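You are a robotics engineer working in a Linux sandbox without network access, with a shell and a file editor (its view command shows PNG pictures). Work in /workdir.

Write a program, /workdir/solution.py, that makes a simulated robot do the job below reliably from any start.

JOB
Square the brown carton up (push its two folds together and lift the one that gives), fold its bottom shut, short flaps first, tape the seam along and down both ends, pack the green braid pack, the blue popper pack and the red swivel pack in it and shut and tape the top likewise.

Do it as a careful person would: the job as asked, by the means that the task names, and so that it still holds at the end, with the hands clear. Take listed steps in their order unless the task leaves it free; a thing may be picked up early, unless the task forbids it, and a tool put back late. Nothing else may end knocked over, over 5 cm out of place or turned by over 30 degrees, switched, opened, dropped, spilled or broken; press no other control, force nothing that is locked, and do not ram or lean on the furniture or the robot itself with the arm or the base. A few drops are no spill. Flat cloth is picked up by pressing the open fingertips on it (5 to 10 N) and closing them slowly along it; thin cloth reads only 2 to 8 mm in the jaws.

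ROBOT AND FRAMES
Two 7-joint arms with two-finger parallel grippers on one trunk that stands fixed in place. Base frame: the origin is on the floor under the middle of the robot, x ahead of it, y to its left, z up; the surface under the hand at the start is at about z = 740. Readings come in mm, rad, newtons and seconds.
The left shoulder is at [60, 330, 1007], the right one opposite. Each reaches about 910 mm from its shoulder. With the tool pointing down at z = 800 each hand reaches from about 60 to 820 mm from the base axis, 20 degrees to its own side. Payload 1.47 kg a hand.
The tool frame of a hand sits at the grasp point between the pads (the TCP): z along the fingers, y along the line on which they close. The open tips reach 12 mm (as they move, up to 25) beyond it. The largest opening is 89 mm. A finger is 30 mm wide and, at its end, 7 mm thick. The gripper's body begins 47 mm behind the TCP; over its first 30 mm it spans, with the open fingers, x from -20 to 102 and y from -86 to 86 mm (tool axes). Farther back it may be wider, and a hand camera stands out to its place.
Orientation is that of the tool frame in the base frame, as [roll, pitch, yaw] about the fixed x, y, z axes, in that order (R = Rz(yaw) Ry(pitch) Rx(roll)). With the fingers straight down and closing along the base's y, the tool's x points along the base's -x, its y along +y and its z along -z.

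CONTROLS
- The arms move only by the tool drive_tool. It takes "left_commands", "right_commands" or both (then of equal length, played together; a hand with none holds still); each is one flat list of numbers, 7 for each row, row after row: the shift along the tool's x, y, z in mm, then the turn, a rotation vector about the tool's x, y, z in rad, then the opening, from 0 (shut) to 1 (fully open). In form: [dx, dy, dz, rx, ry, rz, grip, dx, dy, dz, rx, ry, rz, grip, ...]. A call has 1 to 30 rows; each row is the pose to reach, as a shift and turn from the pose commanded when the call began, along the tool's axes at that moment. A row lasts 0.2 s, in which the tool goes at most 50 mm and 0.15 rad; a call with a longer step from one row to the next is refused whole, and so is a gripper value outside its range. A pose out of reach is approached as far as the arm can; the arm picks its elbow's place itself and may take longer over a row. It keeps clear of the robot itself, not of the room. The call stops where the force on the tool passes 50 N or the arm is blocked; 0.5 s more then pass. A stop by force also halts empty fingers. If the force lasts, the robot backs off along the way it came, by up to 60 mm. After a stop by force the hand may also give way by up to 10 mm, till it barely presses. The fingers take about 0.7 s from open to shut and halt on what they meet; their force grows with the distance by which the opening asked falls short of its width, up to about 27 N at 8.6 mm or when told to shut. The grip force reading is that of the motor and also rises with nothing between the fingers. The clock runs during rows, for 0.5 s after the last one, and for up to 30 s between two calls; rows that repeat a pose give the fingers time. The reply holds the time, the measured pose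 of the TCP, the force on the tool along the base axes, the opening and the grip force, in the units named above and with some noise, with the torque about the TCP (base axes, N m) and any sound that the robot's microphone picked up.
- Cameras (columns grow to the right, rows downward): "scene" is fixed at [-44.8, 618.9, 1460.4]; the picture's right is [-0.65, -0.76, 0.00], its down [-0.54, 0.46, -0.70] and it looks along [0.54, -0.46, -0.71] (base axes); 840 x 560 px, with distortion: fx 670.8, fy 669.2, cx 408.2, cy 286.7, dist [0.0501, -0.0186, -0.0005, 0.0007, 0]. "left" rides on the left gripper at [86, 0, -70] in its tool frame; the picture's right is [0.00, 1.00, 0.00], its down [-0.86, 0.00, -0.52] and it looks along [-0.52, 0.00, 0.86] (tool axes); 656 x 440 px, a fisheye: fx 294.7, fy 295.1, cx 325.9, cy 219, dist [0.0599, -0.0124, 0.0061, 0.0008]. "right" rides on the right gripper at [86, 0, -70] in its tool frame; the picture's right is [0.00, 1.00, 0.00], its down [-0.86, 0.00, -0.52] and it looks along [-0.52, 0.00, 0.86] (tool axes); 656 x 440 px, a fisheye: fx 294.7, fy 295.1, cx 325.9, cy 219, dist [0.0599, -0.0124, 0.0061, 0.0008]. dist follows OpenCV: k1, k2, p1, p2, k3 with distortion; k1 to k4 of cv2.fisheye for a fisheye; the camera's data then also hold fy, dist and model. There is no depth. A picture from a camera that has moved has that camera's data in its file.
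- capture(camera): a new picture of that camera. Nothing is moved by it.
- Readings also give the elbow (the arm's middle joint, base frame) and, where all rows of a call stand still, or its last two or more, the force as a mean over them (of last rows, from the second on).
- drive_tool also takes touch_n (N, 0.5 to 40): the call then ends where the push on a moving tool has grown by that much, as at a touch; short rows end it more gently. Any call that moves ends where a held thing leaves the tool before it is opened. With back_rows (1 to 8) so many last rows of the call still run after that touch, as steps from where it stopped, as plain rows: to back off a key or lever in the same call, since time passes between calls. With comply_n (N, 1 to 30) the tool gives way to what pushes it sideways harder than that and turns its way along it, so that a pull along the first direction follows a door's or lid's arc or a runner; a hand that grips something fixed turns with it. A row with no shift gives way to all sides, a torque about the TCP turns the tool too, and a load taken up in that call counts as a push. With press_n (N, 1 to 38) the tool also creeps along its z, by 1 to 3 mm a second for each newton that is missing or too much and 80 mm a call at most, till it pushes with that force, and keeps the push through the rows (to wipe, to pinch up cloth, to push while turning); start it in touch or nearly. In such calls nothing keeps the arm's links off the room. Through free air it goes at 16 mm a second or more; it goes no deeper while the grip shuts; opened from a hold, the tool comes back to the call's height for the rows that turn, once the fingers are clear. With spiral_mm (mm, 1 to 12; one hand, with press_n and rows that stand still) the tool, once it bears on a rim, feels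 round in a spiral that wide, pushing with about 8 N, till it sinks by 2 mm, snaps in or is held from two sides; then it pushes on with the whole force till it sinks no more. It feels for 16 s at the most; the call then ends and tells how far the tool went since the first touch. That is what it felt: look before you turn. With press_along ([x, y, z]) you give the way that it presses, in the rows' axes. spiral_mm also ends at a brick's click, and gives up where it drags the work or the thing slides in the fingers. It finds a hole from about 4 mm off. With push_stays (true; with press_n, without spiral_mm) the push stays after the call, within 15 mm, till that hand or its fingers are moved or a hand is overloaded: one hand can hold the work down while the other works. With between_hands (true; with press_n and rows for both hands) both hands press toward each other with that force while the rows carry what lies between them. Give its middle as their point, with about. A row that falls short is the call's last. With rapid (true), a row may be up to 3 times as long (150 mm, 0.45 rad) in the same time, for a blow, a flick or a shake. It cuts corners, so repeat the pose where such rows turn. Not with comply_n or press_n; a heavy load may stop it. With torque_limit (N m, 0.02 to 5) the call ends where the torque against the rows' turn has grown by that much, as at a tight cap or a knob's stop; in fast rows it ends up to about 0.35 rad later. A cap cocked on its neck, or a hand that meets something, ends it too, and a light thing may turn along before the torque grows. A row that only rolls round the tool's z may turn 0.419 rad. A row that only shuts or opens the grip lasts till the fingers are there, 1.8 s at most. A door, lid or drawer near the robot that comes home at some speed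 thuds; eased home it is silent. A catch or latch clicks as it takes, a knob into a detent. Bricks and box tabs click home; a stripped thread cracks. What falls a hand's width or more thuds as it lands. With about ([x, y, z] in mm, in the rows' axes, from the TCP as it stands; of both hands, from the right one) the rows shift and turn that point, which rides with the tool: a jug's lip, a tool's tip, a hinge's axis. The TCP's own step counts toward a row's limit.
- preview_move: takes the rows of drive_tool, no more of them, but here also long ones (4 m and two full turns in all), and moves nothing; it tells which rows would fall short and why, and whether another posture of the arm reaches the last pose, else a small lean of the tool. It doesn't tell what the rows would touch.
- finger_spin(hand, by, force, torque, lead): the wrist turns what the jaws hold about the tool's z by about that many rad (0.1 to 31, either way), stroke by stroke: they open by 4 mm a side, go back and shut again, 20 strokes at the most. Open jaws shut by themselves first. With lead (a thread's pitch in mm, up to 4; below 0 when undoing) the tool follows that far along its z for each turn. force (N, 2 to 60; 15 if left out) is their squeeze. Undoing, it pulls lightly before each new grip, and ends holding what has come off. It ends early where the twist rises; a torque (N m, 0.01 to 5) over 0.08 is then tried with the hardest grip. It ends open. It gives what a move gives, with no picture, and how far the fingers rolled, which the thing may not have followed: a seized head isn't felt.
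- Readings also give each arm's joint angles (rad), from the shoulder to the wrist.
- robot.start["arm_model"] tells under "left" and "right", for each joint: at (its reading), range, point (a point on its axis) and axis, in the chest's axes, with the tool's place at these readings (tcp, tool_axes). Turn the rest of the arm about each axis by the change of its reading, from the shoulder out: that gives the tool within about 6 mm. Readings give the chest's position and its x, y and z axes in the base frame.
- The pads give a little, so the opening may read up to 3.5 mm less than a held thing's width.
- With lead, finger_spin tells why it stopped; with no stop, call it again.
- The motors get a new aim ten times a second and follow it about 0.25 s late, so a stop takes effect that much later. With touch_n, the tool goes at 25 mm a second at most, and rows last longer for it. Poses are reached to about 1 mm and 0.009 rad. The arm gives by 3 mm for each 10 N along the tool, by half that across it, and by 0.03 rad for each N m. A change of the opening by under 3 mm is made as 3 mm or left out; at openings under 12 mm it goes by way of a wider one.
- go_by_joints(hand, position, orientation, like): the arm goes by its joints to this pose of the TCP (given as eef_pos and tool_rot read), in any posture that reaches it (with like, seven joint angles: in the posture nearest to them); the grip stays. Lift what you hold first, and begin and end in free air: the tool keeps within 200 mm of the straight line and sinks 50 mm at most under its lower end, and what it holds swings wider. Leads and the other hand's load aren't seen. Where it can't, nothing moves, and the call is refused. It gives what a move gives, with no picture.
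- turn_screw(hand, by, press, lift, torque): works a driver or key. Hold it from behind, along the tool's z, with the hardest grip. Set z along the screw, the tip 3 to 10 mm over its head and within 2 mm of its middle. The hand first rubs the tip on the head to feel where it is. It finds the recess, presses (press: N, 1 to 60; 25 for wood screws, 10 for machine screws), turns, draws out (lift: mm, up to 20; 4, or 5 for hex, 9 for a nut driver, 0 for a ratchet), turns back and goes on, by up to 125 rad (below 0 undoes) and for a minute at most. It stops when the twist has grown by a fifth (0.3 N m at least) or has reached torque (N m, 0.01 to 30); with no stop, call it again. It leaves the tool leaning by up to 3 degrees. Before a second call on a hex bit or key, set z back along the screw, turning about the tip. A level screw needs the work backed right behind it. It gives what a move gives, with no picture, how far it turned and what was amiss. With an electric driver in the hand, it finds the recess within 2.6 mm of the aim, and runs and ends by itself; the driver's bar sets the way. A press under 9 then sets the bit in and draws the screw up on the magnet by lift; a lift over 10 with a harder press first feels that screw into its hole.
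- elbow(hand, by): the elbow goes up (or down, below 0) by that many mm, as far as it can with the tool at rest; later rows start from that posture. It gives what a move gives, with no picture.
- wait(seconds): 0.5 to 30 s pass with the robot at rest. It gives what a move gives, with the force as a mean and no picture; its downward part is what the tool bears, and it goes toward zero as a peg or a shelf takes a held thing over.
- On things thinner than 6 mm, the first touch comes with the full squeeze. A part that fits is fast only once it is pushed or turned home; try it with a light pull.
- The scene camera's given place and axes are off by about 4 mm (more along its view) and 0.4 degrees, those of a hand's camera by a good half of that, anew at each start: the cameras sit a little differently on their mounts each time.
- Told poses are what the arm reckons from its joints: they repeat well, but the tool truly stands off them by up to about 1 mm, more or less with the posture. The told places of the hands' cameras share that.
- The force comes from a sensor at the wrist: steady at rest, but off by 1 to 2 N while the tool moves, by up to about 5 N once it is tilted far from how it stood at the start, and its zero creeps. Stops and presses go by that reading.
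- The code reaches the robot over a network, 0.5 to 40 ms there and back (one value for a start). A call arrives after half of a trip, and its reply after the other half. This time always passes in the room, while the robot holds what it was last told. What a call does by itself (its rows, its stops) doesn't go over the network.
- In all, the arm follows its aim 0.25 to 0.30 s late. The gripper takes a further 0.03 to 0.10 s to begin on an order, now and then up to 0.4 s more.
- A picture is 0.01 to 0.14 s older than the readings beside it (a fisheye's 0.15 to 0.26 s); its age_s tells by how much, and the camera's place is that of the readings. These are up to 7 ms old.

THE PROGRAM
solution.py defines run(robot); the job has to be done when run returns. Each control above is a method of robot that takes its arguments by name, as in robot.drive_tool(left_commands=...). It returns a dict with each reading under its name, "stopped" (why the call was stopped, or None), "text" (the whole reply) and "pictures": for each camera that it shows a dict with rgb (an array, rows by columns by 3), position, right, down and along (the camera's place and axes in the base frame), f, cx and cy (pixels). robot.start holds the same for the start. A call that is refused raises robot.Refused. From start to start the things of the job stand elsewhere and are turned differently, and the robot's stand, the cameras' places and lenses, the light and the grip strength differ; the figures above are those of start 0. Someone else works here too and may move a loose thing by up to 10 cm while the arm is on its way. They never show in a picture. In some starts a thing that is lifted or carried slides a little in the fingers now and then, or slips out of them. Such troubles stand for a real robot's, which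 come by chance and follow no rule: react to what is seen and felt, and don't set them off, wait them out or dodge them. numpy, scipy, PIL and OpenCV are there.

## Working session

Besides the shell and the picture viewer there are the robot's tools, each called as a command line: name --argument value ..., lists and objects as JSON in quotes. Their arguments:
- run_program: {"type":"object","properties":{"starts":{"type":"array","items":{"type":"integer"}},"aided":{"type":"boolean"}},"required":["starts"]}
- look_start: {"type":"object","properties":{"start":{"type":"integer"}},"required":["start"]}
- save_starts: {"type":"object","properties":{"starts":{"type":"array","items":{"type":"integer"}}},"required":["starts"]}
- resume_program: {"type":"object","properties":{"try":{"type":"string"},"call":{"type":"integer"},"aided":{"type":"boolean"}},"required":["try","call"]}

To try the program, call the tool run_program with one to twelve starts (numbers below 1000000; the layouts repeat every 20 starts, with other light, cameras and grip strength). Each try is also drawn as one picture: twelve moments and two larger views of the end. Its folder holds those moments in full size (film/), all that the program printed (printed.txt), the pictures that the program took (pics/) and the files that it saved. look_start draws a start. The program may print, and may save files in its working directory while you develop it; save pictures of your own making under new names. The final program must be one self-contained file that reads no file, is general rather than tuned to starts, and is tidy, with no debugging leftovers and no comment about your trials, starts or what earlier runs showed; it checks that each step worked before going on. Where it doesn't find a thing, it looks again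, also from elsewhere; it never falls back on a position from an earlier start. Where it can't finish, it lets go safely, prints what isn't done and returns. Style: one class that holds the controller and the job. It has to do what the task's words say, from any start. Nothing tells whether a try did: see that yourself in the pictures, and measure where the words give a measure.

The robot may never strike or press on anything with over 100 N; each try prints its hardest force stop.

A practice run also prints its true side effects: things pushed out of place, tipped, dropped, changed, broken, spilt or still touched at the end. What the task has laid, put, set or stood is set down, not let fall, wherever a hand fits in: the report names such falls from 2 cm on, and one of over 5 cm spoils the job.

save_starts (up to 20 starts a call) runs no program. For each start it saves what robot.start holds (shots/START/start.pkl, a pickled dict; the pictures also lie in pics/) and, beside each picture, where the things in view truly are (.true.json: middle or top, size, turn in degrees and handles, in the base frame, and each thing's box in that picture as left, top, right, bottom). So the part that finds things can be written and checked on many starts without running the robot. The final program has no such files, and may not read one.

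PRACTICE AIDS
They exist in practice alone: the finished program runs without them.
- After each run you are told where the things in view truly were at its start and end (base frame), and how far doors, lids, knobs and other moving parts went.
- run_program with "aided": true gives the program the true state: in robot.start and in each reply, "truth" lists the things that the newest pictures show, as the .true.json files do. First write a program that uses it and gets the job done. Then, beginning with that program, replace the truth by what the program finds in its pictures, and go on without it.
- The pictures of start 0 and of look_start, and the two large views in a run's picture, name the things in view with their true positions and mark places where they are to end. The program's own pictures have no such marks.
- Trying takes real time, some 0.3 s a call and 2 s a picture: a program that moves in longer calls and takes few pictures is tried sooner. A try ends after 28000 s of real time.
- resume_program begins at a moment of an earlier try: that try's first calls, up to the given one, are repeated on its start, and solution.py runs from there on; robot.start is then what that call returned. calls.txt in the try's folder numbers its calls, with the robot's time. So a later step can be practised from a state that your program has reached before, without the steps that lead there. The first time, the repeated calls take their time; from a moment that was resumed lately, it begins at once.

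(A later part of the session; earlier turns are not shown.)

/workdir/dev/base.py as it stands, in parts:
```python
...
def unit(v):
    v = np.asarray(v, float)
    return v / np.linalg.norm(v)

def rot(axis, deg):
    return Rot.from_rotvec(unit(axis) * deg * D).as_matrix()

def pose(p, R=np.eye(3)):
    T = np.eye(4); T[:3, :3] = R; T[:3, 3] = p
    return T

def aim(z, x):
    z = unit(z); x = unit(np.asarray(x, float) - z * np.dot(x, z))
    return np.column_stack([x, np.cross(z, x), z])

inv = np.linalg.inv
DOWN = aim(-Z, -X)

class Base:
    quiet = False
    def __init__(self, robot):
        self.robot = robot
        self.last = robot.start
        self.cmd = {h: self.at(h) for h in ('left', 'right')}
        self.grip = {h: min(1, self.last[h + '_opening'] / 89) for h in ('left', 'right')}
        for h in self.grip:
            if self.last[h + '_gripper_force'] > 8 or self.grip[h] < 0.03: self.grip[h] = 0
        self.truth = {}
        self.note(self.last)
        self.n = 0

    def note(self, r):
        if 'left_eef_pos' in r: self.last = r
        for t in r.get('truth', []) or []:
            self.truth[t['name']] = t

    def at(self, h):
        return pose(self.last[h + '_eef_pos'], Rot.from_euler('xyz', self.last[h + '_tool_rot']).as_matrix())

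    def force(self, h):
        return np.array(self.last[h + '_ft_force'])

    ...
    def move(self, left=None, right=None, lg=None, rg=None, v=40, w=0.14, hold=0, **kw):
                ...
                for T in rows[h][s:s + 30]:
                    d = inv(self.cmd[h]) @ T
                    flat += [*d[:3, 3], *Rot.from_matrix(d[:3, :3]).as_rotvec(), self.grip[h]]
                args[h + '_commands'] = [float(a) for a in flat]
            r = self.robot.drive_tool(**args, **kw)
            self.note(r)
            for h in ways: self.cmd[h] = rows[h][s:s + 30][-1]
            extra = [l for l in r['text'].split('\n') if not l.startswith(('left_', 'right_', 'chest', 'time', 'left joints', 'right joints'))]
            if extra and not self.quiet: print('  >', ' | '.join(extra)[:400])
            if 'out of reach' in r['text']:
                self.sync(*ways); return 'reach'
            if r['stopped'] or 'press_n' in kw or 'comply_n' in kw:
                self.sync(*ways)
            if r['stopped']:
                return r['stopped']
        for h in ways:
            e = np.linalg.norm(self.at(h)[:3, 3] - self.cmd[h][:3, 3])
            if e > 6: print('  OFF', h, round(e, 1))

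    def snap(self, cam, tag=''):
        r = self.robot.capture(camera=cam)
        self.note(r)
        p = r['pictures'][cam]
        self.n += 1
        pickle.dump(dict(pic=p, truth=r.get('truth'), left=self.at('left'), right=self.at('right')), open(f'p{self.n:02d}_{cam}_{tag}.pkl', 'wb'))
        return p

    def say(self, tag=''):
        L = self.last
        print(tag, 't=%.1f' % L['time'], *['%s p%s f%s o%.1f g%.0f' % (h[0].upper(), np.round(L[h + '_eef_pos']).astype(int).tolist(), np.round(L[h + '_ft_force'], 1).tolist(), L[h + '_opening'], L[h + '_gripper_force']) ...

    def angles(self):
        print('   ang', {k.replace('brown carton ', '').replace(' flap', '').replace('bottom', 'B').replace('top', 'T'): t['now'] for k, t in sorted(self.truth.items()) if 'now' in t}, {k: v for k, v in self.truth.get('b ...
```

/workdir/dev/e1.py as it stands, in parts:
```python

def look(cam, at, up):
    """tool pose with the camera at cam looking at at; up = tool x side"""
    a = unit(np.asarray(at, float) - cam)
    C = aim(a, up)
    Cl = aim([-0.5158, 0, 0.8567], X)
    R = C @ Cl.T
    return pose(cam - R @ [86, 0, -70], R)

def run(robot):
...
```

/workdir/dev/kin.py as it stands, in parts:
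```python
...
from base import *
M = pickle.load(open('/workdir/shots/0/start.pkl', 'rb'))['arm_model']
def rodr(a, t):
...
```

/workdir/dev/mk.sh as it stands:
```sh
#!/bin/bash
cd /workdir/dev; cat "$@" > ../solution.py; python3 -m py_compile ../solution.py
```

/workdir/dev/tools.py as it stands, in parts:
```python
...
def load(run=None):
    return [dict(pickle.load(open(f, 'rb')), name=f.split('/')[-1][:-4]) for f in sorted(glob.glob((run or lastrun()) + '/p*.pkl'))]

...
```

View /workdir/tmp/a.png

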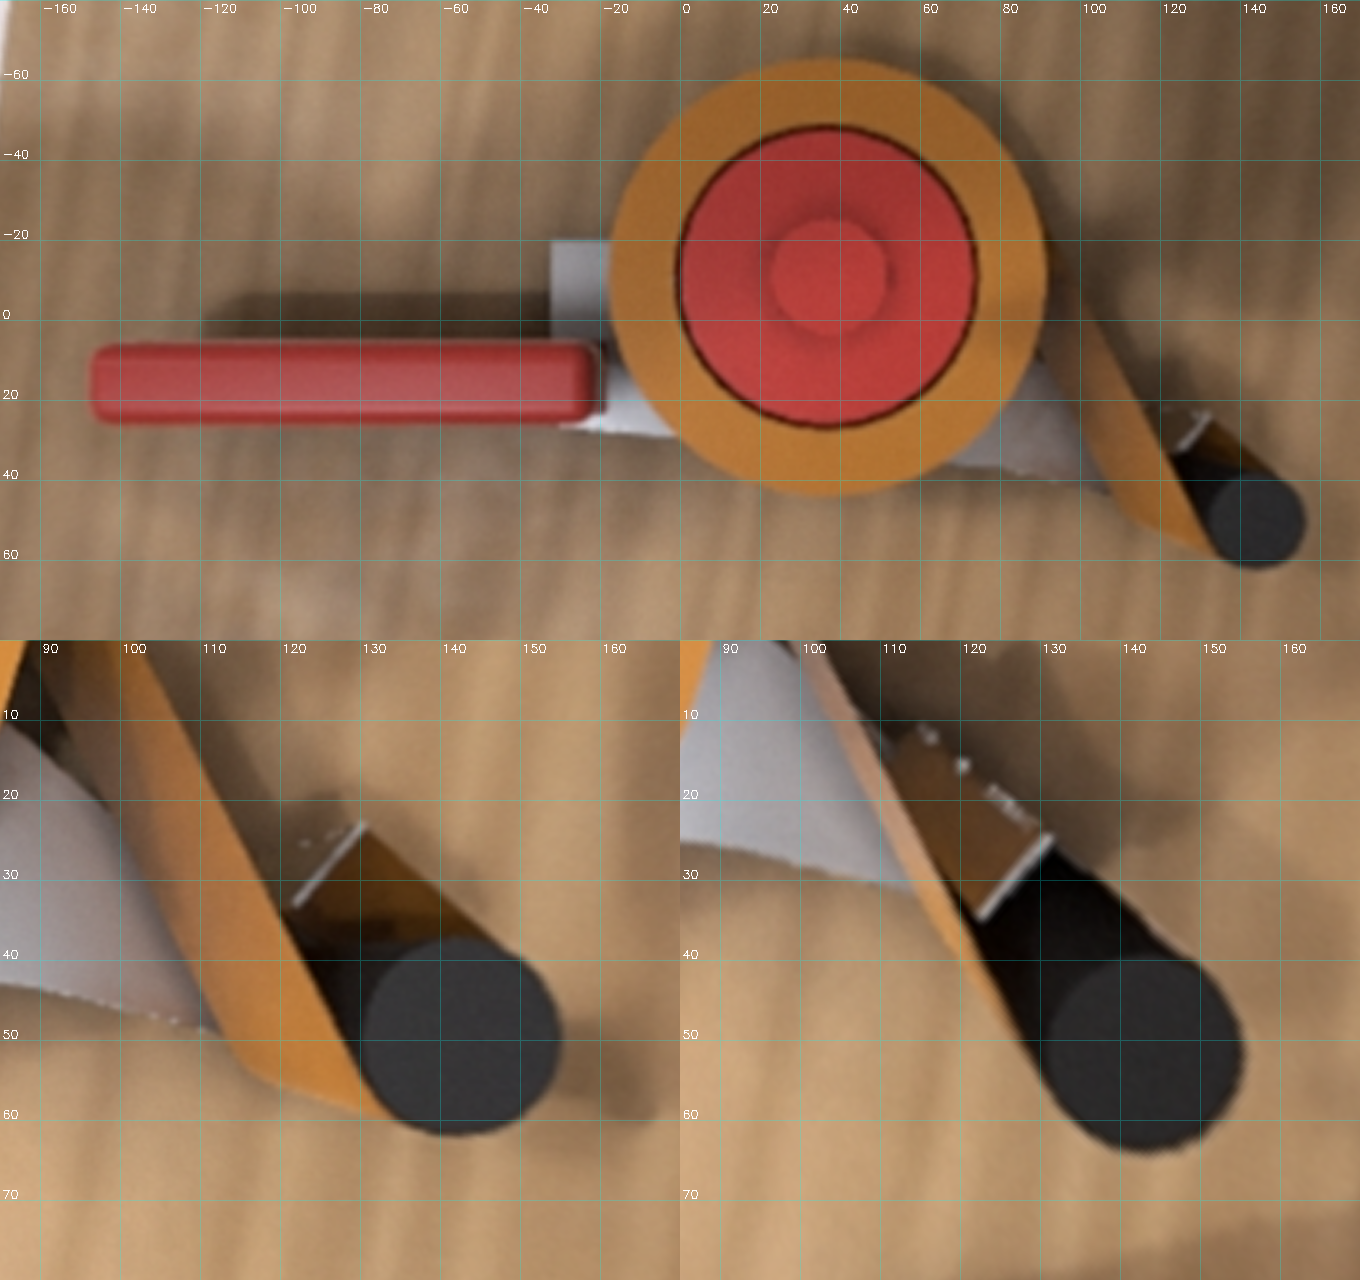

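```bash
cd /workdir/dev; python3 - <<'E'
s=open('base.py').read()
s=s.replace("""    def angles(self):""","""    def joints(self):
        print('   q', *[(np.round(np.array(self.last[h + '_joint angles']) / D)).astype(int).tolist() for h in ('left', 'right')])

    def angles(self):""")
s=s.replace("class Base:","""def look(cam, at, up):
    R = aim(np.asarray(at, float) - cam, up) @ aim([-0.5158, 0, 0.8567], X).T
    return pose(cam - R @ [86, 0, -70], R)

def tip(p, R, d=25):
    return pose(np.asarray(p, float) - R[:, 2] * d, R)

class Base:""")
open('base.py','w').write(s)
E
cat > e2.py <<'E'

def run(robot):
    b = Base(robot)
    t = b.truth
    c = np.array(t['brown carton']['centre']); Rc = rot(Z, t['brown carton']['yaw'] + 90)
    c[2] = 740
    W = lambda *p: c + Rc @ p
    b.joints()
    RL = Rc @ rot(X, -45) @ DOWN
    RR = Rc @ rot(X, 20) @ DOWN
    b.move(left=tip(W(0, 150, 120), RL), right=tip(W(0, -310, 120), RR), lg=0, rg=0); b.say(); b.joints()
    b.move(left=tip(W(0, 140, 25), RL), right=tip(W(0, -310, 25), RR)); b.say(); b.joints()
    b.move(left=tip(W(0, 140, -5), RL), touch_n=2, v=3); b.say()
    b.move(right=tip(W(0, -310, -5), RR), touch_n=2, v=3); b.say()
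    b.move(left=pose([0,0,1.5]) @ b.cmd['left'], right=pose([0,0,1.5]) @ b.cmd['right']); b.say()
    b.snap('left'); b.snap('right')
    b.move(left=pose(Rc@[0,-14,0]) @ b.cmd['left'], v=3); b.say()
    b.move(right=pose(Rc@[0,30,0]) @ b.cmd['right'], v=3, touch_n=4); b.say()
    b.snap('left'); b.snap('right'); b.angles()
    T0 = b.cmd['right']
    for a in (10, 20, 30, 45, 60, 75, 90):
        a0 = 2 * D
        dy = 171 * (np.cos(a0) - np.cos(a * D)); dz = 171 * (np.sin(a * D) - np.sin(a0))
        b.move(right=pose(Rc @ [0, dy + 1, dz - a / 90 * 8]) @ T0, v=6); b.say(a)
        b.snap('scene'); b.angles()
E
./mk.sh base.py e2.py
```

```text
(no output)
```

run_program --starts '[17]' --aided true

```text
start 17: the program ran to its end; ended at 25 s after 25 calls; force stops 0; side effects: none; picture: runs/004_start17/film.png
truly, at the start (base frame, mm): brown carton middle [460.0, 193.0, 742.0], turned -82.0 degrees; green braid pack middle [383.0, -242.0, 769.0], turned 54.0 degrees; brown carton inside top [416.0, 188.0, 828.0], turned -82.0 degrees; blue popper pack middle [456.0, -295.0, 770.0], turned 54.0 degrees; red swivel pack middle [529.0, -347.0, 767.0], turned 54.0 degrees; order board middle [456.0, -295.0, 747.0], turned 54.0 degrees; brown carton right bottom flap middle [398.0, -22.0, 745.0], turned to -0.0 degrees (shut 90.0, open 0.0); brown carton left wall middle [455.0, 228.0, 749.0], turned to 2.0 degrees (shut 90.0, open 0.0); brown carton left bottom flap middle [366.0, 216.0, 749.0], turned to 0.0 degrees (shut 90.0, open 0.0); brown carton front bottom flap middle [367.0, 181.0, 742.0], turned to 0.0 degrees (shut 90.0, open 0.0); brown carton right wall middle [487.0, -10.0, 745.0], turned to 2.0 degrees (shut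 90.0, open 0.0); brown carton back bottom flap middle [389.0, 13.0, 752.0], turned to 0.0 degrees (shut 90.0, open 0.0); brown carton left top flap middle [544.0, 240.0, 749.0], turned to 0.0 degrees (shut 90.0, open 0.0); brown carton back wall middle [482.0, 25.0, 752.0], turned to 178.0 degrees (shut 90.0, open 0.0); brown carton front top flap middle [553.0, 206.0, 742.0], turned to 0.0 degrees (shut 90.0, open 0.0); brown carton back top flap middle [575.0, 38.0, 752.0], turned to 0.0 degrees (shut 90.0, open 0.0)
truly, at the end (base frame, mm): brown carton middle [456.0, 209.0, 742.0], turned -82.0 degrees; green braid pack middle [383.0, -242.0, 769.0], turned 54.0 degrees; brown carton inside top [412.0, 203.0, 828.0], turned -82.0 degrees; blue popper pack middle [456.0, -295.0, 770.0], turned 54.0 degrees; red swivel pack middle [529.0, -347.0, 767.0], turned 54.0 degrees; brown carton left wall middle [452.0, 244.0, 749.0], turned to 2.0 degrees (shut 90.0, open 0.0); red tape gun middle [460.0, 453.0, 769.0], turned 4.0 degrees; brown carton left top flap middle [541.0, 256.0, 749.0], turned to 0.0 degrees (shut 90.0, open 0.0); brown carton left bottom flap middle [362.0, 232.0, 749.0], turned to 0.0 degrees (shut 90.0, open 0.0); brown carton front top flap middle [549.0, 222.0, 742.0], turned to 0.0 degrees (shut 90.0, open 0.0); brown carton front bottom flap middle [363.0, 196.0, 742.0], turned to 0.0 degrees (shut 90.0, open 0.0); brown carton back wall middle [479.0, 41.0, 752.0], turned to 178.0 degrees (shut 90.0, open 0.0); brown carton back top flap middle [572.0, 53.0, 752.0], turned to 0.0 degrees (shut 90.0, open 0.0); brown carton back bottom flap middle [386.0, 28.0, 752.0], turned to 0.0 degrees (shut 90.0, open 0.0); carton leaflet middle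 [757.0, 60.0, 873.0], turned -90.0 degrees; order board middle [456.0, -295.0, 747.0], turned 54.0 degrees
truly, parts that move: brown carton right bottom flap turns from 90 (shut) to 0 (open) degrees: -0 at the start, -0 to -0 on the way, -0 at the end; brown carton left wall turns from 90 (shut) to 0 (open) degrees: 2 at the start, 2 to 2 on the way, 2 at the end; brown carton left bottom flap turns from 90 (shut) to 0 (open) degrees: 0 at the start, 0 to 0 on the way, 0 at the end; brown carton front bottom flap turns from 90 (shut) to 0 (open) degrees: 0 at the start, 0 to 0 on the way, 0 at the end; brown carton right wall turns from 90 (shut) to 0 (open) degrees: 2 at the start, 2 to 2 on the way, 2 at the end; brown carton back bottom flap turns from 90 (shut) to 0 (open) degrees: 0 at the start, 0 to 0 on the way, 0 at the end; brown carton left top flap turns from 90 (shut) to 0 (open) degrees: 0 at the start, 0 to 0 on the way, 0 at the end; brown carton back wall turns from 90 (shut) to 0 (open) degrees: 178 at the start, 178 to 178 on the way, 178 at the end
0, 742.0], 'yaw': -82.0, 'tilt': 0}
10 t=12.9 L p[440, 335, 783] f[-0.2, -0.2, 0.5] o0.0 g23 R p[500, -90, 789] f[0.3, 1.0, -0.7] o0.0 g23
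   ang {'back B': 0.0, 'back T': 0.0, 'back wall': 178.0, 'front B': 0.0, 'front T': 0.0, 'left B': 0.0, 'left T': 0.0, 'left wall': 2.0, 'right B': -0.0, 'right T': -0.0, 'right wall': 2.0} {'centre': [456.0, 209.0, 742.0], 'yaw': -82.0, 'tilt': 0}
20 t=14.5 L p[440, 335, 783] f[-0.2, -0.3, 0.5] o0.0 g23 R p[499, -82, 817] f[0.4, 0.6, -0.1] o0.0 g24
   ang {'back B': 0.0, 'back T': 0.0, 'back wall': 178.0, 'front B': 0.0, 'front T': 0.0, 'left B': 0.0, 'left T': 0.0, 'left wall': 2.0, 'right B': -0.0, 'right T': -0.0, 'right wall': 2.0} {'centre': [456.0, 209.0, 742.0], 'yaw': -82.0, 'tilt': 0}
30 t=16.1 L p[440, 335, 783] f[0.1, -0.5, 0.7] o0.0 g23 R p[497, -69, 843] f[0.4, 0.5, -0.6] o0.0 g22
   ang {'back B': 0.0, 'back T': 0.0, 'back wall': 178.0, 'front B': 0.0, 'front T': 0.0, 'left B': 0.0, 'left T': 0.0, 'left wall': 2.0, 'right B': -0.0, 'right T': -0.0, 'right wall': 2.0} {'centre': [456.0, 209.0, 742.0], 'yaw': -82.0, 'tilt': 0}
45 t=18.2 L p[440, 335, 783] f[-0.1, -0.4, 0.4] o0.0 g23 R p[493, -43, 877] f[0.5, 0.6, -0.6] o0.0 g23
   ang {'back B': 0.0, 'back T': 0.0, 'back wall': 178.0, 'front B': 0.0, 'front T': 0.0, 'left B': 0.0, 'left T': 0.0, 'left wall': 2.0, 'right B': -0.0, 'right T': -0.0, 'right wall': 2.0} {'centre': [456.0, 209.0, 742.0], 'yaw': -82.0, 'tilt': 0}
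60 t=20.4 L p[440, 335, 783] f[0.0, -0.4, 0.4] o0.0 g22 R p[488, -7, 903] f[0.4, 0.5, -0.4] o0.0 g23
   ang {'back B': 0.0, 'back T': 0.0, 'back wall': 178.0, 'front B': 0.0, 'front T': 0.0, 'left B': 0.0, 'left T': 0.0, 'left wall': 2.0, 'right B': -0.0, 'right T': -0.0, 'right wall': 2.0} {'centre': [456.0, 209.0, 742.0], 'yaw': -82.0, 'tilt': 0}
75 t=22.5 L p[440, 335, 783] f[0.2, -0.2, 0.5] o0.0 g22 R p[483, 33, 919] f[0.5, 0.6, -0.6] o0.0 g23
   ang {'back B': 0.0, 'back T': 0.0, 'back wall': 178.0, 'front B': 0.0, 'front T': 0.0, 'left B': 0.0, 'left T': 0.0, 'left wall': 2.0, 'right B': -0.0, 'right T': -0.0, 'right wall': 2.0} {'centre': [456.0, 209.0, 742.0], 'yaw': -82.0, 'tilt': 0}
90 t=24.7 L p[440, 335, 783] f[0.2, -0.3, 0.5] o0.0 g23 R p[476, 77, 923] f[0.4, 0.5, -0.6] o0.0 g23
   ang {'back B': 0.0, 'back T': 0.0, 'back wall': 178.0, 'front B': 0.0, 'front T': 0.0, 'left B': 0.0, 'left T': 0.0, 'left wall': 2.0, 'right B': -0.0, 'right T': -0.0, 'right wall': 2.0} {'centre': [456.0, 209.0, 742.0], 'yaw': -82.0, 'tilt': 0}
```

```bash
cd /workdir/dev; python3 tools.py 3 1 2 4 5 7 8 9 10 11; cat $(ls -d ../runs/* | tail -1)/printed.txt | cut -c1-330 | head -30
```

```text
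   q [39, -17, -14, 117, -4, 80, -154] [80, -32, -49, 127, -24, 76, -138]
 t=2.1 L p[437, 360, 877] f[0.0, -0.5, 0.3] o0.0 g23 R p[505, -122, 883] f[0.8, 0.7, -0.2] o0.0 g23
   q [66, -60, -90, 140, -20, 53, -176] [126, -29, -104, 124, -12, 45, -160]
 t=3.2 L p[438, 349, 782] f[-0.3, -1.4, 3.3] o0.0 g22 R p[504, -122, 789] f[0.3, 1.1, 0.2] o0.0 g23
   q [73, -76, -105, 139, -45, 49, -167] [140, -37, -121, 127, -21, 32, -157]
  > stopped in row 2 (left hand): the force on the tool changed by as much as was asked; the commanded pose now lies on the row's line, as far along as the tool got
 t=4.2 L p[438, 348, 781] f[-0.2, -0.3, 0.9] o0.0 g23 R p[504, -123, 788] f[0.4, 0.7, -0.3] o0.0 g23
  > stopped in row 10 (right hand): the force on the tool changed by as much as was asked; the commanded pose now lies on the row's line, as far along as the tool got
 t=6.8 L p[438, 349, 781] f[-0.1, -0.3, 0.7] o0.0 g23 R p[504, -122, 764] f[0.4, 0.3, 0.3] o0.0 g23
 t=7.5 L p[438, 349, 783] f[-0.1, -0.4, 0.5] o0.0 g23 R p[504, -122, 766] f[0.4, 0.5, -0.3] o0.0 g22
 t=9.0 L p[440, 334, 783] f[-0.2, -0.3, 0.5] o0.0 g22 R p[504, -122, 766] f[0.5, 0.6, -0.2] o0.0 g22
 t=11.6 L p[440, 335, 783] f[-0.1, -0.3, 0.3] o0.0 g23 R p[500, -93, 766] f[0.6, 0.4, -0.2] o0.0 g23
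   ang {'back B': 0.0, 'back T': 0.0, 'back wall': 178.0, 'front B': 0.0, 'front T': 0.0, 'left B': 0.0, 'left T': 0.0, 'left wall': 2.0, 'right B': -0.0, 'right T': -0.0, 'right wall': 2.0} {'centre': [457.0, 208.0, 742.0], 'yaw': -82.0, 'tilt': 0}
10 t=12.9 L p[440, 335, 783] f[-0.2, -0.2, 0.5] o0.0 g23 R p[500, -90, 789] f[0.3, 1.0, -0.7] o0.0 g23
   ang {'back B': 0.0, 'back T': 0.0, 'back wall': 178.0, 'front B': 0.0, 'front T': 0.0, 'left B': 0.0, 'left T': 0.0, 'left wall': 2.0, 'right B': -0.0, 'right T': -0.0, 'right wall': 2.0} {'centre': [456.0, 209.0, 742.0], 'yaw': -82.0, 'tilt': 0}
20 t=14.5 L p[440, 335, 783] f[-0.2, -0.3, 0.5] o0.0 g23 R p[499, -82, 817] f[0.4, 0.6, -0.1] o0.0 g24
   ang {'back B': 0.0, 'back T': 0.0, 'back wall': 178.0, 'front B': 0.0, 'front T': 0.0, 'left B': 0.0, 'left T': 0.0, 'left wall': 2.0, 'right B': -0.0, 'right T': -0.0, 'right wall': 2.0} {'centre': [456.0, 209.0, 742.0], 'yaw': -82.0, 'tilt': 0}
30 t=16.1 L p[440, 335, 783] f[0.1, -0.5, 0.7] o0.0 g23 R p[497, -69, 843] f[0.4, 0.5, -0.6] o0.0 g22
   ang {'back B': 0.0, 'back T': 0.0, 'back wall': 178.0, 'front B': 0.0, 'front T': 0.0, 'left B': 0.0, 'left T': 0.0, 'left wall': 2.0, 'right B': -0.0, 'right T': -0.0, 'right wall': 2.0} {'centre': [456.0, 209.0, 742.0], 'yaw': -82.0, 'tilt': 0}
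45 t=18.2 L p[440, 335, 783] f[-0.1, -0.4, 0.4] o0.0 g23 R p[493, -43, 877] f[0.5, 0.6, -0.6] o0.0 g23
   ang {'back B': 0.0, 'back T': 0.0, 'back wall': 178.0, 'front B': 0.0, 'front T': 0.0, 'left B': 0.0, 'left T': 0.0, 'left wall': 2.0, 'right B': -0.0, 'right T': -0.0, 'right wall': 2.0} {'centre': [456.0, 209.0, 742.0], 'yaw': -82.0, 'tilt': 0}
60 t=20.4 L p[440, 335, 783] f[0.0, -0.4, 0.4] o0.0 g22 R p[488, -7, 903] f[0.4, 0.5, -0.4] o0.0 g23
   ang {'back B': 0.0, 'back T': 0.0, 'back wall': 178.0, 'front B': 0.0, 'front T': 0.0, 'left B': 0.0, 'left T': 0.0, 'left wall': 2.0, 'right B': -0.0, 'right T': -0.0, 'right wall': 2.0} {'centre': [456.0, 209.0, 742.0], 'yaw': -82.0, 'tilt': 0}
75 t=22.5 L p[440, 335, 783] f[0.2, -0.2, 0.5] o0.0 g22 R p[483, 33, 919] f[0.5, 0.6, -0.6] o0.0 g23
   ang {'back B': 0.0, 'back T': 0.0, 'back wall': 178.0, 'front B': 0.0, 'front T': 0.0, 'left B': 0.0, 'left T': 0.0, 'left wall': 2.0, 'right B': -0.0, 'right T': -0.0, 'right wall': 2.0} {'centre': [456.0, 209.0, 742.0], 'yaw': -82.0, 'tilt': 0}
90 t=24.7 L p[440, 335, 783] f[0.2, -0.3, 0.5] o0.0 g23 R p[476, 77, 923] f[0.4, 0.5, -0.6] o0.0 g23
   ang {'back B': 0.0, 'back T': 0.0, 'back wall': 178.0, 'front B': 0.0, 'front T': 0.0, 'left B': 0.0, 'left T': 0.0, 'left wall': 2.0, 'right B': -0.0, 'right T': -0.0, 'right wall': 2.0} {'centre': [456.0, 209.0, 742.0], 'yaw': -82.0, 'tilt': 0}
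```

View /workdir/tmp/a.png

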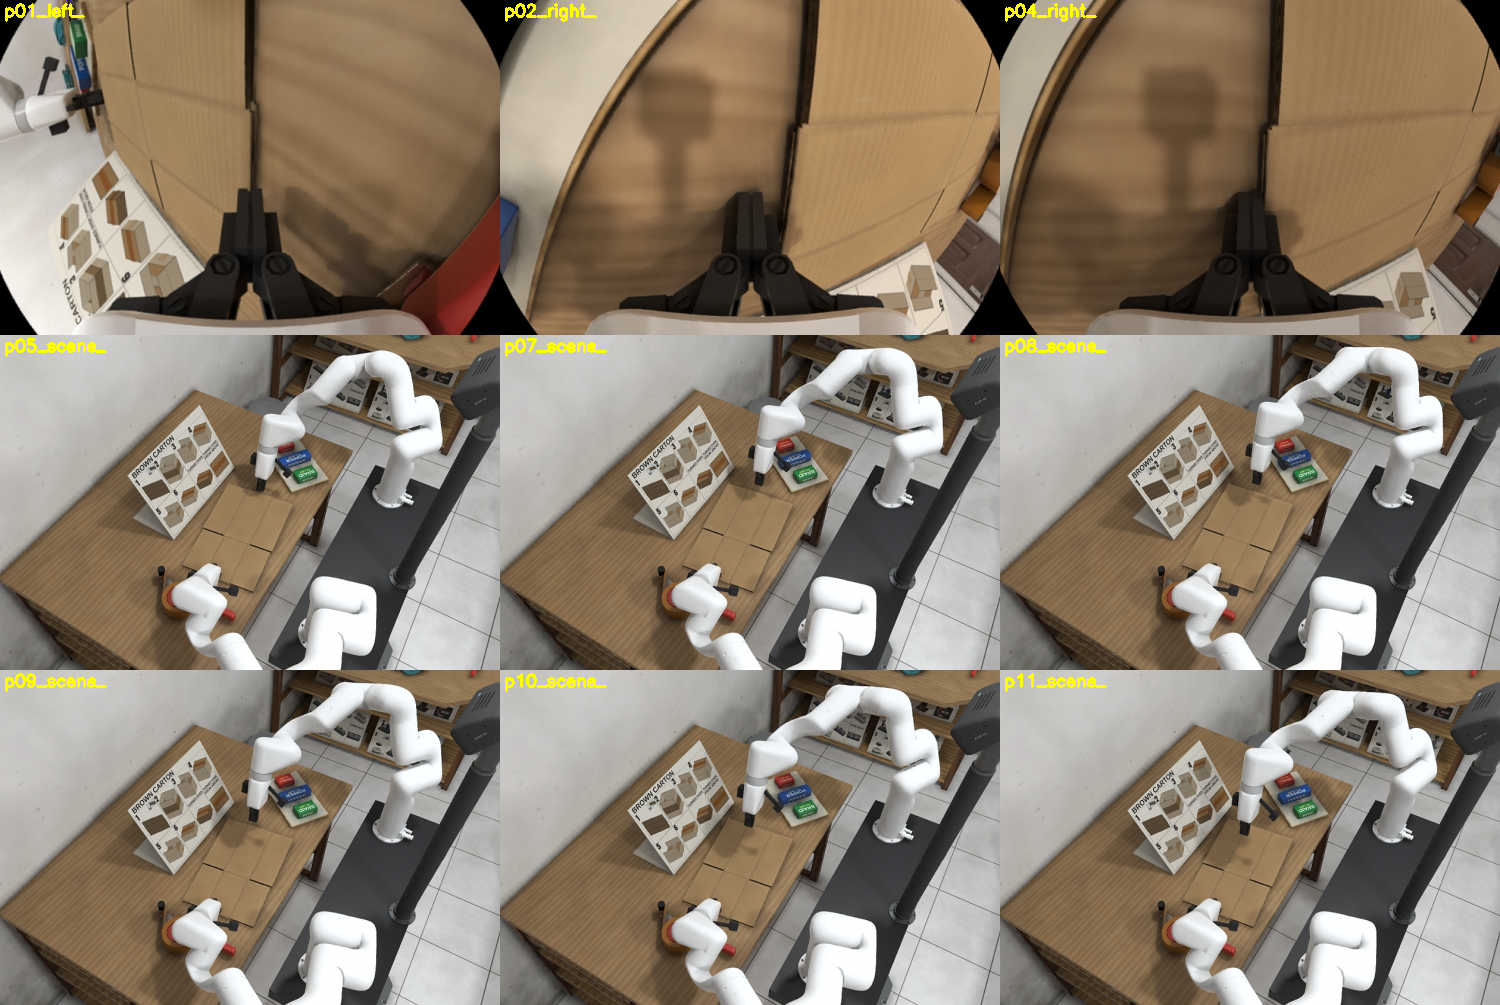

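```bash
cd /workdir/dev; python3 - <<'E'
s=open('base.py').read()
s=s.replace("class Base:\n","""LOG = open('log.txt', 'w') if __name__ != 'base' else None
def log(*a):
    print(*a, file=LOG, flush=True)

def rodr(a, t):
    K = np.array([[0, -a[2], a[1]], [a[2], 0, -a[0]], [-a[1], a[0], 0]])
    return np.eye(3) + np.sin(t) * K + (1 - np.cos(t)) * K @ K

def shift(v, T):
    return pose(v) @ T

class Base:
""")
s=s.replace("print('  >', ' | '.join(extra)[:400])","log('  >', ' | '.join(extra).replace('the force on the tool changed by as much as was asked; the commanded pose now lies on the row\\'s line, as far along as the tool got','touch').replace('hand out of reach, approached as far as the arm can','OOR')[:300])")
s=s.replace("print('  OFF'","log('  OFF'").replace("print(tag, 't=","log(tag, 't=").replace("print('   q'","log('   q'")
i=s.index("    def angles(self):")
s=s[:i]+'''    def angles(self):
        t = self.truth
        g = lambda n: '%.0f' % t['brown carton ' + n]['now'] if 'brown carton ' + n in t else '?'
        c = t.get('brown carton', {})
        log('   walls', g('left wall'), g('right wall'), *[e + ':' + ','.join(g(f'{s} {e} flap') for s in ('left', 'right', 'front', 'back')) for e in ('bottom', 'top')], c.get('centre'), c.get('yaw'), c.get('tilt'))

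    def fk(self, h, q):
        m = self.model[h]; R = np.eye(3); t = np.array([0, 0, 1007.]); P = []; A = []
        for i in range(7):
            p = R @ m['point'][i] + t; a = R @ unit(m['axis'][i]); P.append(p); A.append(a)
            Ri = rodr(a, q[i] - m['at'][i]); R = Ri @ R; t = Ri @ (t - p) + p
        return pose(t, R) @ pose(m['tcp'], np.array(m['tool_axes']).T), np.array(P), np.array(A)

    def ik(self, h, T, q, pref=None, n=80):
        lo, hi = np.array(self.model[h]['range']).T
        q = np.array(q, float)
        for i in range(n):
            F, P, A = self.fk(h, q)
            e = np.r_[(T[:3, 3] - F[:3, 3]) / 300, Rot.from_matrix(T[:3, :3] @ F[:3, :3].T).as_rotvec()]
            J = np.vstack([np.cross(A, F[:3, 3] - P).T / 300, A.T])
            Jp = J.T @ inv(J @ J.T + 0.001 * np.eye(6))
            dq = Jp @ e
            if pref is not None and i < n - 15:
                dq += (np.eye(7) - Jp @ J) @ ((pref - q) * [0, .1, .4, 0, .1, 0, 0.03])
            q = np.clip(q + dq * min(1, 0.3 / (np.abs(dq).max() + 1e-9)), lo + .05, hi - .05)
        return q, np.abs(e).max()

    def posture(self, h, T):
        best = None
        pref = np.array([0, 0, 0, 1.5, 0, 1.4, 0])
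        sy = 330 if h == 'left' else -330
        az = np.arctan2(T[1, 3] - sy, T[0, 3] - 60) * (-1 if h == 'left' else 1)
        for q7 in (0, -2, 2):
            q, e = self.ik(h, T, [az, 0.1, 0, 1.7, 0, 1.3, q7], pref)
            c = e * 1e3 + abs(q[2]) + .3 * abs(q[4]) + .3 * abs(q[6])
            if best is None or c < best[0]: best = c, q, e
        return best[1], best[2]

    def jump(self, h, T, q=None):
        if q is None: q, e = self.posture(h, T)
        r = self.robot.go_by_joints(hand=h, position=[float(a) for a in T[:3, 3]], orientation=[float(a) for a in Rot.from_matrix(T[:3, :3]).as_euler('xyz')], like=[float(a) for a in q])
        self.note(r)
        self.cmd[h] = T if np.linalg.norm(self.at(h)[:3, 3] - T[:3, 3]) < 3 else self.at(h)
        if r['stopped']: log('jump stopped', r['stopped'])
'''
s=s.replace("        self.n = 0\n","        self.n = 0\n        self.model = robot.start.get('arm_model') or MODEL\n")
import pickle
M=pickle.load(open('/workdir/shots/0/start.pkl','rb'))['arm_model']
s=s.replace("class Base:\n","MODEL = "+repr(M)+"\nFAR = aim(-Z, X)\n\nclass Base:\n")
open('base.py','w').write(s)
E
cat > lg <<'E'
#!/bin/bash
r=$(ls -d /workdir/runs/* | tail -1); cat $r/log.txt | cut -c1-260; tail -n 12 $r/printed.txt 2>/dev/null
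E
chmod +x lg
cat > e2.py <<'E'

def run(robot):
    b = Base(robot)
    t = b.truth
    c = np.array(t['brown carton']['centre']); Rc = rot(Z, t['brown carton']['yaw'] + 90)
    c[2] = 740
    W = lambda *p: c + Rc @ p
    b.joints()
    RL = Rc @ rot(X, -25) @ FAR
    RR = Rc @ rot(X, 20) @ FAR
    b.jump('left', tip(W(0, 150, 200), RL)); b.jump('right', tip(W(0, -310, 200), RR)); b.say(); b.joints()
    b.move(left=tip(W(0, 140, 15), RL), right=tip(W(0, -310, 15), RR), lg=0, rg=0); b.say(); b.joints()
    b.move(left=tip(W(0, 140, -5), RL), touch_n=2, v=3); b.say()
    b.move(right=tip(W(0, -310, -5), RR), touch_n=2, v=3); b.say()
    b.move(left=shift([0,0,1.5], b.cmd['left']), right=shift([0,0,1.5], b.cmd['right'])); b.say()
    b.move(left=shift(Rc@[0,-14,0], b.cmd['left']), v=3); b.say()
    b.move(right=shift(Rc@[0,30,0], b.cmd['right']), v=3, touch_n=4); b.say()
    b.snap('left'); b.snap('right'); b.angles()
    T0 = b.cmd['right']
    for a in (6, 12, 20, 30, 45, 60, 75, 90):
        a0 = 2 * D
        dy = 171 * (np.cos(a0) - np.cos(a * D)); dz = 171 * (np.sin(a * D) - np.sin(a0))
        b.move(right=shift(Rc @ [0, dy + 1, dz - a / 90 * 8], T0), v=6, hold=2); b.say(a)
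        b.snap('scene'); b.angles()
    b.joints()
E
./mk.sh base.py e2.py
```

```text
(no output)
```

run_program --starts '[17]' --aided true

```text
start 17: the program ran to its end; ended at 34 s after 26 calls; force stops 1, the hardest at 54 N; side effects: none; picture: runs/005_start17/film.png
truly, at the start (base frame, mm): brown carton middle [460.0, 193.0, 742.0], turned -82.0 degrees; green braid pack middle [383.0, -242.0, 769.0], turned 54.0 degrees; brown carton inside top [416.0, 188.0, 828.0], turned -82.0 degrees; blue popper pack middle [456.0, -295.0, 770.0], turned 54.0 degrees; red swivel pack middle [529.0, -347.0, 767.0], turned 54.0 degrees; order board middle [456.0, -295.0, 747.0], turned 54.0 degrees; brown carton right bottom flap middle [398.0, -22.0, 745.0], turned to -0.0 degrees (shut 90.0, open 0.0); brown carton left wall middle [455.0, 228.0, 749.0], turned to 2.0 degrees (shut 90.0, open 0.0); brown carton left bottom flap middle [366.0, 216.0, 749.0], turned to 0.0 degrees (shut 90.0, open 0.0); brown carton front bottom flap middle [367.0, 181.0, 742.0], turned to 0.0 degrees (shut 90.0, open 0.0); brown carton right wall middle [487.0, -10.0, 745.0], turned to 2.0 degrees (shut 90.0, open 0.0); brown carton back bottom flap middle [389.0, 13.0, 752.0], turned to 0.0 degrees (shut 90.0, open 0.0); brown carton left top flap middle [544.0, 240.0, 749.0], turned to 0.0 degrees (shut 90.0, open 0.0); brown carton back wall middle [482.0, 25.0, 752.0], turned to 178.0 degrees (shut 90.0, open 0.0); brown carton front top flap middle [553.0, 206.0, 742.0], turned to 0.0 degrees (shut 90.0, open 0.0); brown carton back top flap middle [575.0, 38.0, 752.0], turned to 0.0 degrees (shut 90.0, open 0.0)
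truly, at the end (base frame, mm): brown carton middle [460.0, 246.0, 742.0], turned -81.0 degrees; green braid pack middle [383.0, -242.0, 769.0], turned 54.0 degrees; brown carton inside top [416.0, 239.0, 829.0], turned -81.0 degrees; blue popper pack middle [456.0, -295.0, 770.0], turned 54.0 degrees; red swivel pack middle [529.0, -347.0, 767.0], turned 54.0 degrees; brown carton left wall middle [455.0, 281.0, 749.0], turned to 2.0 degrees (shut 90.0, open 0.0); red tape gun middle [460.0, 447.0, 769.0], turned 7.0 degrees; brown carton left top flap middle [543.0, 295.0, 748.0], turned to 0.4 degrees (shut 90.0, open 0.0); brown carton left bottom flap middle [366.0, 266.0, 748.0], turned to 0.3 degrees (shut 90.0, open 0.0); brown carton front top flap middle [553.0, 261.0, 742.0], turned to -0.0 degrees (shut 90.0, open 0.0); brown carton front bottom flap middle [368.0, 231.0, 742.0], turned to 0.0 degrees (shut 90.0, open 0.0); brown carton back wall middle [487.0, 78.0, 752.0], turned to 178.0 degrees (shut 90.0, open 0.0); brown carton back bottom flap middle [395.0, 63.0, 751.0], turned to 0.5 degrees (shut 90.0, open 0.0); brown carton back top flap middle [580.0, 93.0, 751.0], turned to 0.5 degrees (shut 90.0, open 0.0); carton leaflet middle [757.0, 60.0, 873.0], turned -90.0 degrees; order board middle [456.0, -295.0, 747.0], turned 54.0 degrees
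truly, parts that move: brown carton right bottom flap turns from 90 (shut) to 0 (open) degrees: -0 at the start, -0 to -0 on the way, -0 at the end; brown carton left wall turns from 90 (shut) to 0 (open) degrees: 2 at the start, 2 to 2.2 on the way, 2 at the end; brown carton left bottom flap turns from 90 (shut) to 0 (open) degrees: 0 at the start, 0 to 0.3 on the way, 0.3 at the end; brown carton front bottom flap turns from 90 (shut) to 0 (open) degrees: 0 at the start, 0 to 0 on the way, 0 at the end; brown carton right wall turns from 90 (shut) to 0 (open) degrees: 2 at the start, 2 to 2.1 on the way, 2 at the end; brown carton back bottom flap turns from 90 (shut) to 0 (open) degrees: 0 at the start, 0 to 0.5 on the way, 0.5 at the end; brown carton left top flap turns from 90 (shut) to 0 (open) degrees: 0 at the start, 0 to 0.4 on the way, 0.4 at the end; brown carton back wall turns from 90 (shut) to 0 (open) degrees: 178 at the start, 177.9 to 178 on the way, 178 at the end
```

```bash
cd /workdir/dev; ./lg; python3 tools.py 3 1 2 5 7 8 10
```

```text
   q [39, -17, -14, 117, -4, 80, -154] [80, -32, -49, 127, -24, 76, -138]
 t=6.8 L p[438, 352, 963] f[-0.1, -0.1, 0.4] o88.7 g0 R p[504, -123, 963] f[0.8, 0.4, -0.3] o88.7 g0
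   q [-14, -15, -3, 135, 27, 66, -21] [28, 2, -11, 118, 24, 60, -3]
 t=8.4 L p[439, 343, 778] f[0.1, -0.1, 0.5] o0.0 g22 R p[505, -122, 779] f[0.8, 0.3, 0.4] o0.0 g22
   q [-11, 8, -1, 144, 44, 38, -41] [25, 21, -6, 126, 39, 36, -21]
  > stopped in row 7 (left hand): touch
 t=10.2 L p[439, 342, 764] f[0.0, -0.1, 0.8] o0.0 g22 R p[504, -122, 778] f[0.5, 0.7, -0.3] o0.0 g23
  > stopped in row 7 (right hand): touch
 t=12.1 L p[439, 342, 764] f[0.3, -0.2, 0.7] o0.0 g22 R p[505, -123, 765] f[0.3, 0.4, 0.3] o0.0 g23
 t=12.8 L p[439, 342, 766] f[-0.1, -0.3, 0.4] o0.0 g22 R p[504, -122, 766] f[0.5, 0.7, -0.5] o0.0 g23
 t=14.3 L p[440, 328, 766] f[0.0, -0.1, 0.7] o0.0 g22 R p[504, -123, 766] f[0.4, 0.7, -0.5] o0.0 g23
  > stopped in row 9 (right hand): touch
 t=16.6 L p[440, 330, 766] f[-0.6, 0.2, 1.3] o0.0 g23 R p[502, -104, 766] f[0.4, 0.5, -0.3] o0.0 g22
   walls 2 2 bottom:0,-0,0,0 top:0,-0,0,0 [459.0, 196.0, 742.0] -82.0 0
6 t=17.9 L p[440, 330, 766] f[-0.3, 1.5, 0.7] o0.0 g22 R p[502, -103, 777] f[0.6, -1.2, -1.1] o0.0 g22
   walls 2 2 bottom:0,-0,0,0 top:0,-0,0,0 [459.0, 197.0, 743.0] -82.0 1
12 t=19.5 L p[440, 331, 766] f[-0.7, 3.2, 0.5] o0.0 g22 R p[502, -101, 794] f[0.9, -3.1, -0.8] o0.0 g22
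   walls 2 2 bottom:0,-0,0,0 top:0,-0,0,0 [459.0, 198.0, 748.0] -82.0 3
20 t=21.2 L p[440, 332, 766] f[-1.1, 5.9, 0.4] o0.0 g23 R p[501, -97, 816] f[1.2, -5.6, -0.4] o0.0 g23
   walls 2 2 bottom:0,-0,0,0 top:0,-0,0,0 [459.0, 200.0, 755.0] -82.0 6
  OFF right 7.5
30 t=23.2 L p[441, 333, 768] f[-1.8, 7.3, 5.3] o0.0 g23 R p[501, -87, 844] f[1.8, -9.9, 1.0] o0.0 g23
   walls 2 2 bottom:0,-0,0,0 top:0,-0,0,0 [459.0, 205.0, 763.0] -82.0 10
  OFF right 14.2
45 t=25.7 L p[442, 336, 772] f[-2.0, 11.5, 11.5] o0.0 g22 R p[500, -66, 880] f[3.2, -18.5, 4.4] o0.0 g23
   walls 2 2 bottom:0,-0,0,0 top:0,-0,0,0 [458.0, 219.0, 773.0] -82.0 15
  OFF right 26.8
60 t=28.2 L p[444, 343, 775] f[-4.1, 20.9, 17.9] o0.0 g22 R p[502, -41, 910] f[5.5, -33.3, 11.1] o0.0 g22
   walls 2 2 bottom:0,-0,0,0 top:0,-0,0,0 [459.0, 235.0, 782.0] -81.0 20
  > stops so far: 1, the hardest at 54 N | stopped in row 7 (right hand): the force on the tool passed its limit at 54 N (the readings are from after the stop); the commanded pose is now the measured one
75 t=30.1 L p[445, 350, 781] f[-1.0, 2.4, 4.0] o0.0 g22 R p[504, -22, 924] f[0.6, -1.3, -0.4] o10.1 g0
   walls 2 2 bottom:0,-0,0,0 top:0,-0,-0,0 [459.0, 254.0, 786.0] -81.0 22
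  > stops so far: 1, the hardest at 54 N
90 t=34.3 L p[446, 349, 779] f[0.0, -0.3, 0.1] o0.0 g22 R p[477, 67, 924] f[0.5, 0.6, -0.4] o0.0 g0
   walls 2 2 bottom:0,-0,0,0 top:0,-0,-0,0 [460.0, 246.0, 742.0] -81.0 0
   q [-10, 8, -1, 144, 43, 37, -40] [39, 16, 0, 109, 24, 48, 16]
```

View /workdir/tmp/a.png

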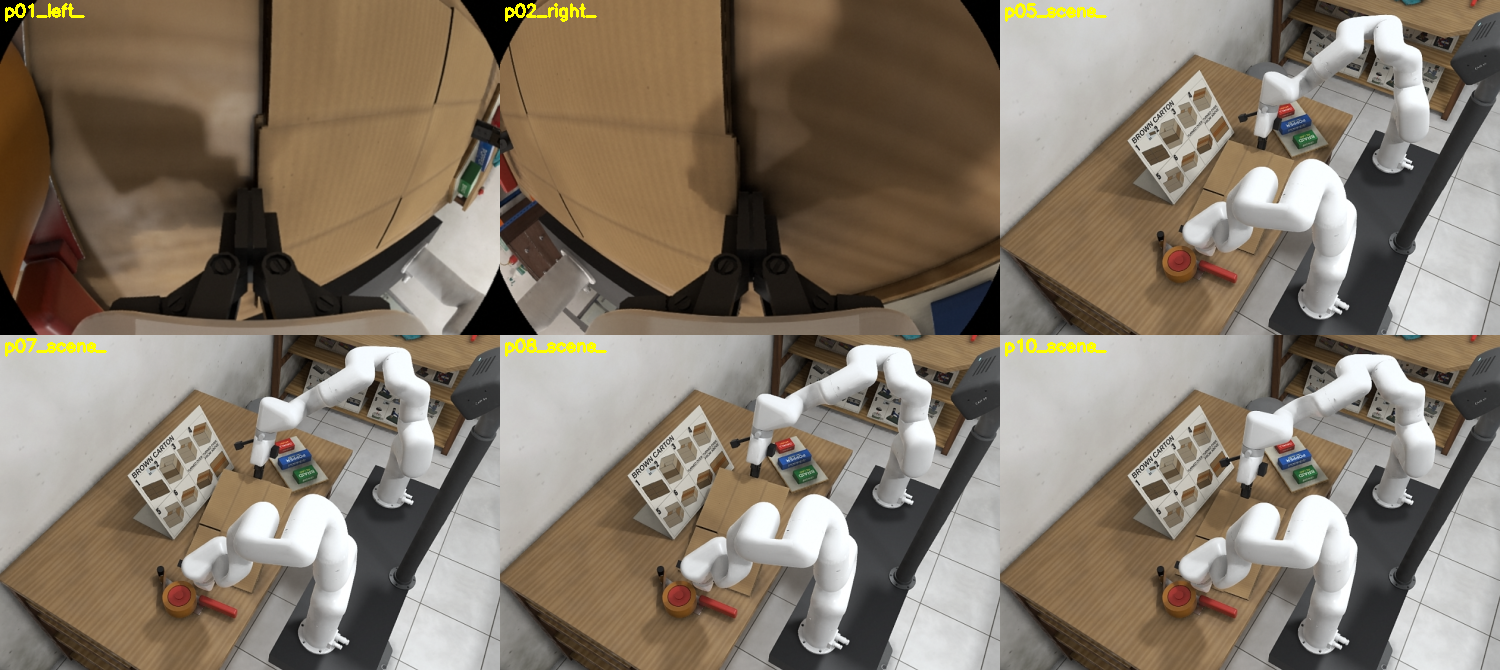

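```bash
cd /workdir/dev; cat > e2.py <<'E'

def run(robot):
    b = Base(robot); b.quiet = True
    t = b.truth
    first = True
    for tl, tr, lift in ((0, 0, 12), (20, -10, 12), (0, 20, 12), (-10, -10, 12)):
        c = np.array(t['brown carton']['centre']); Rc = rot(Z, t['brown carton']['yaw'] + 90)
        c[2] = 740
        W = lambda *p: c + Rc @ p
        RL = Rc @ rot(X, -tl) @ FAR
        RR = Rc @ rot(X, tr) @ FAR
        if first:
            b.jump('left', tip(W(0, 150, 200), RL)); b.jump('right', tip(W(0, -310, 200), RR)); first = False
        b.move(left=tip(W(0, 136, 12), RL), right=tip(W(0, -306, 12), RR), lg=0, rg=0)
        b.move(left=tip(W(0, 136, -5), RL), touch_n=2, v=3)
        b.move(right=tip(W(0, -306, -5), RR), touch_n=2, v=3); b.say('down')
        b.move(left=shift(Rc@[0,-8,1], b.cmd['left']), right=shift([0,0,2.5], b.cmd['right']))
        b.move(right=shift(Rc@[0,30,0], b.cmd['right']), v=3, touch_n=4); b.say((tl, tr))
        b.move(right=shift(Rc@[0,3,0], b.cmd['right']), hold=2); b.say()
        b.move(right=shift(Rc@[0,1,lift], b.cmd['right']), v=4, hold=2); b.say(); b.angles()
        for i in range(10):
            b.move(right=shift(Rc@[0,3,0], b.cmd['right']), hold=2)
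            f = b.force('right')
            log('   ', i, f, t['brown carton left wall']['now'], t['brown carton right wall']['now'], t['brown carton']['tilt'])
            if np.linalg.norm(f) > 38 or t['brown carton left wall']['now'] > 5: break
        b.snap('right'); b.angles()
        if t['brown carton left wall']['now'] > 5: break
        b.move(right=shift(Rc@[0,-35,-lift], b.cmd['right']), v=8); b.move(left=shift(Rc@[0,8,10], b.cmd['left']), right=shift([0,0,10], b.cmd['right']))
        b.snap('scene')
E
./mk.sh base.py e2.py
```

```text
(no output)
```

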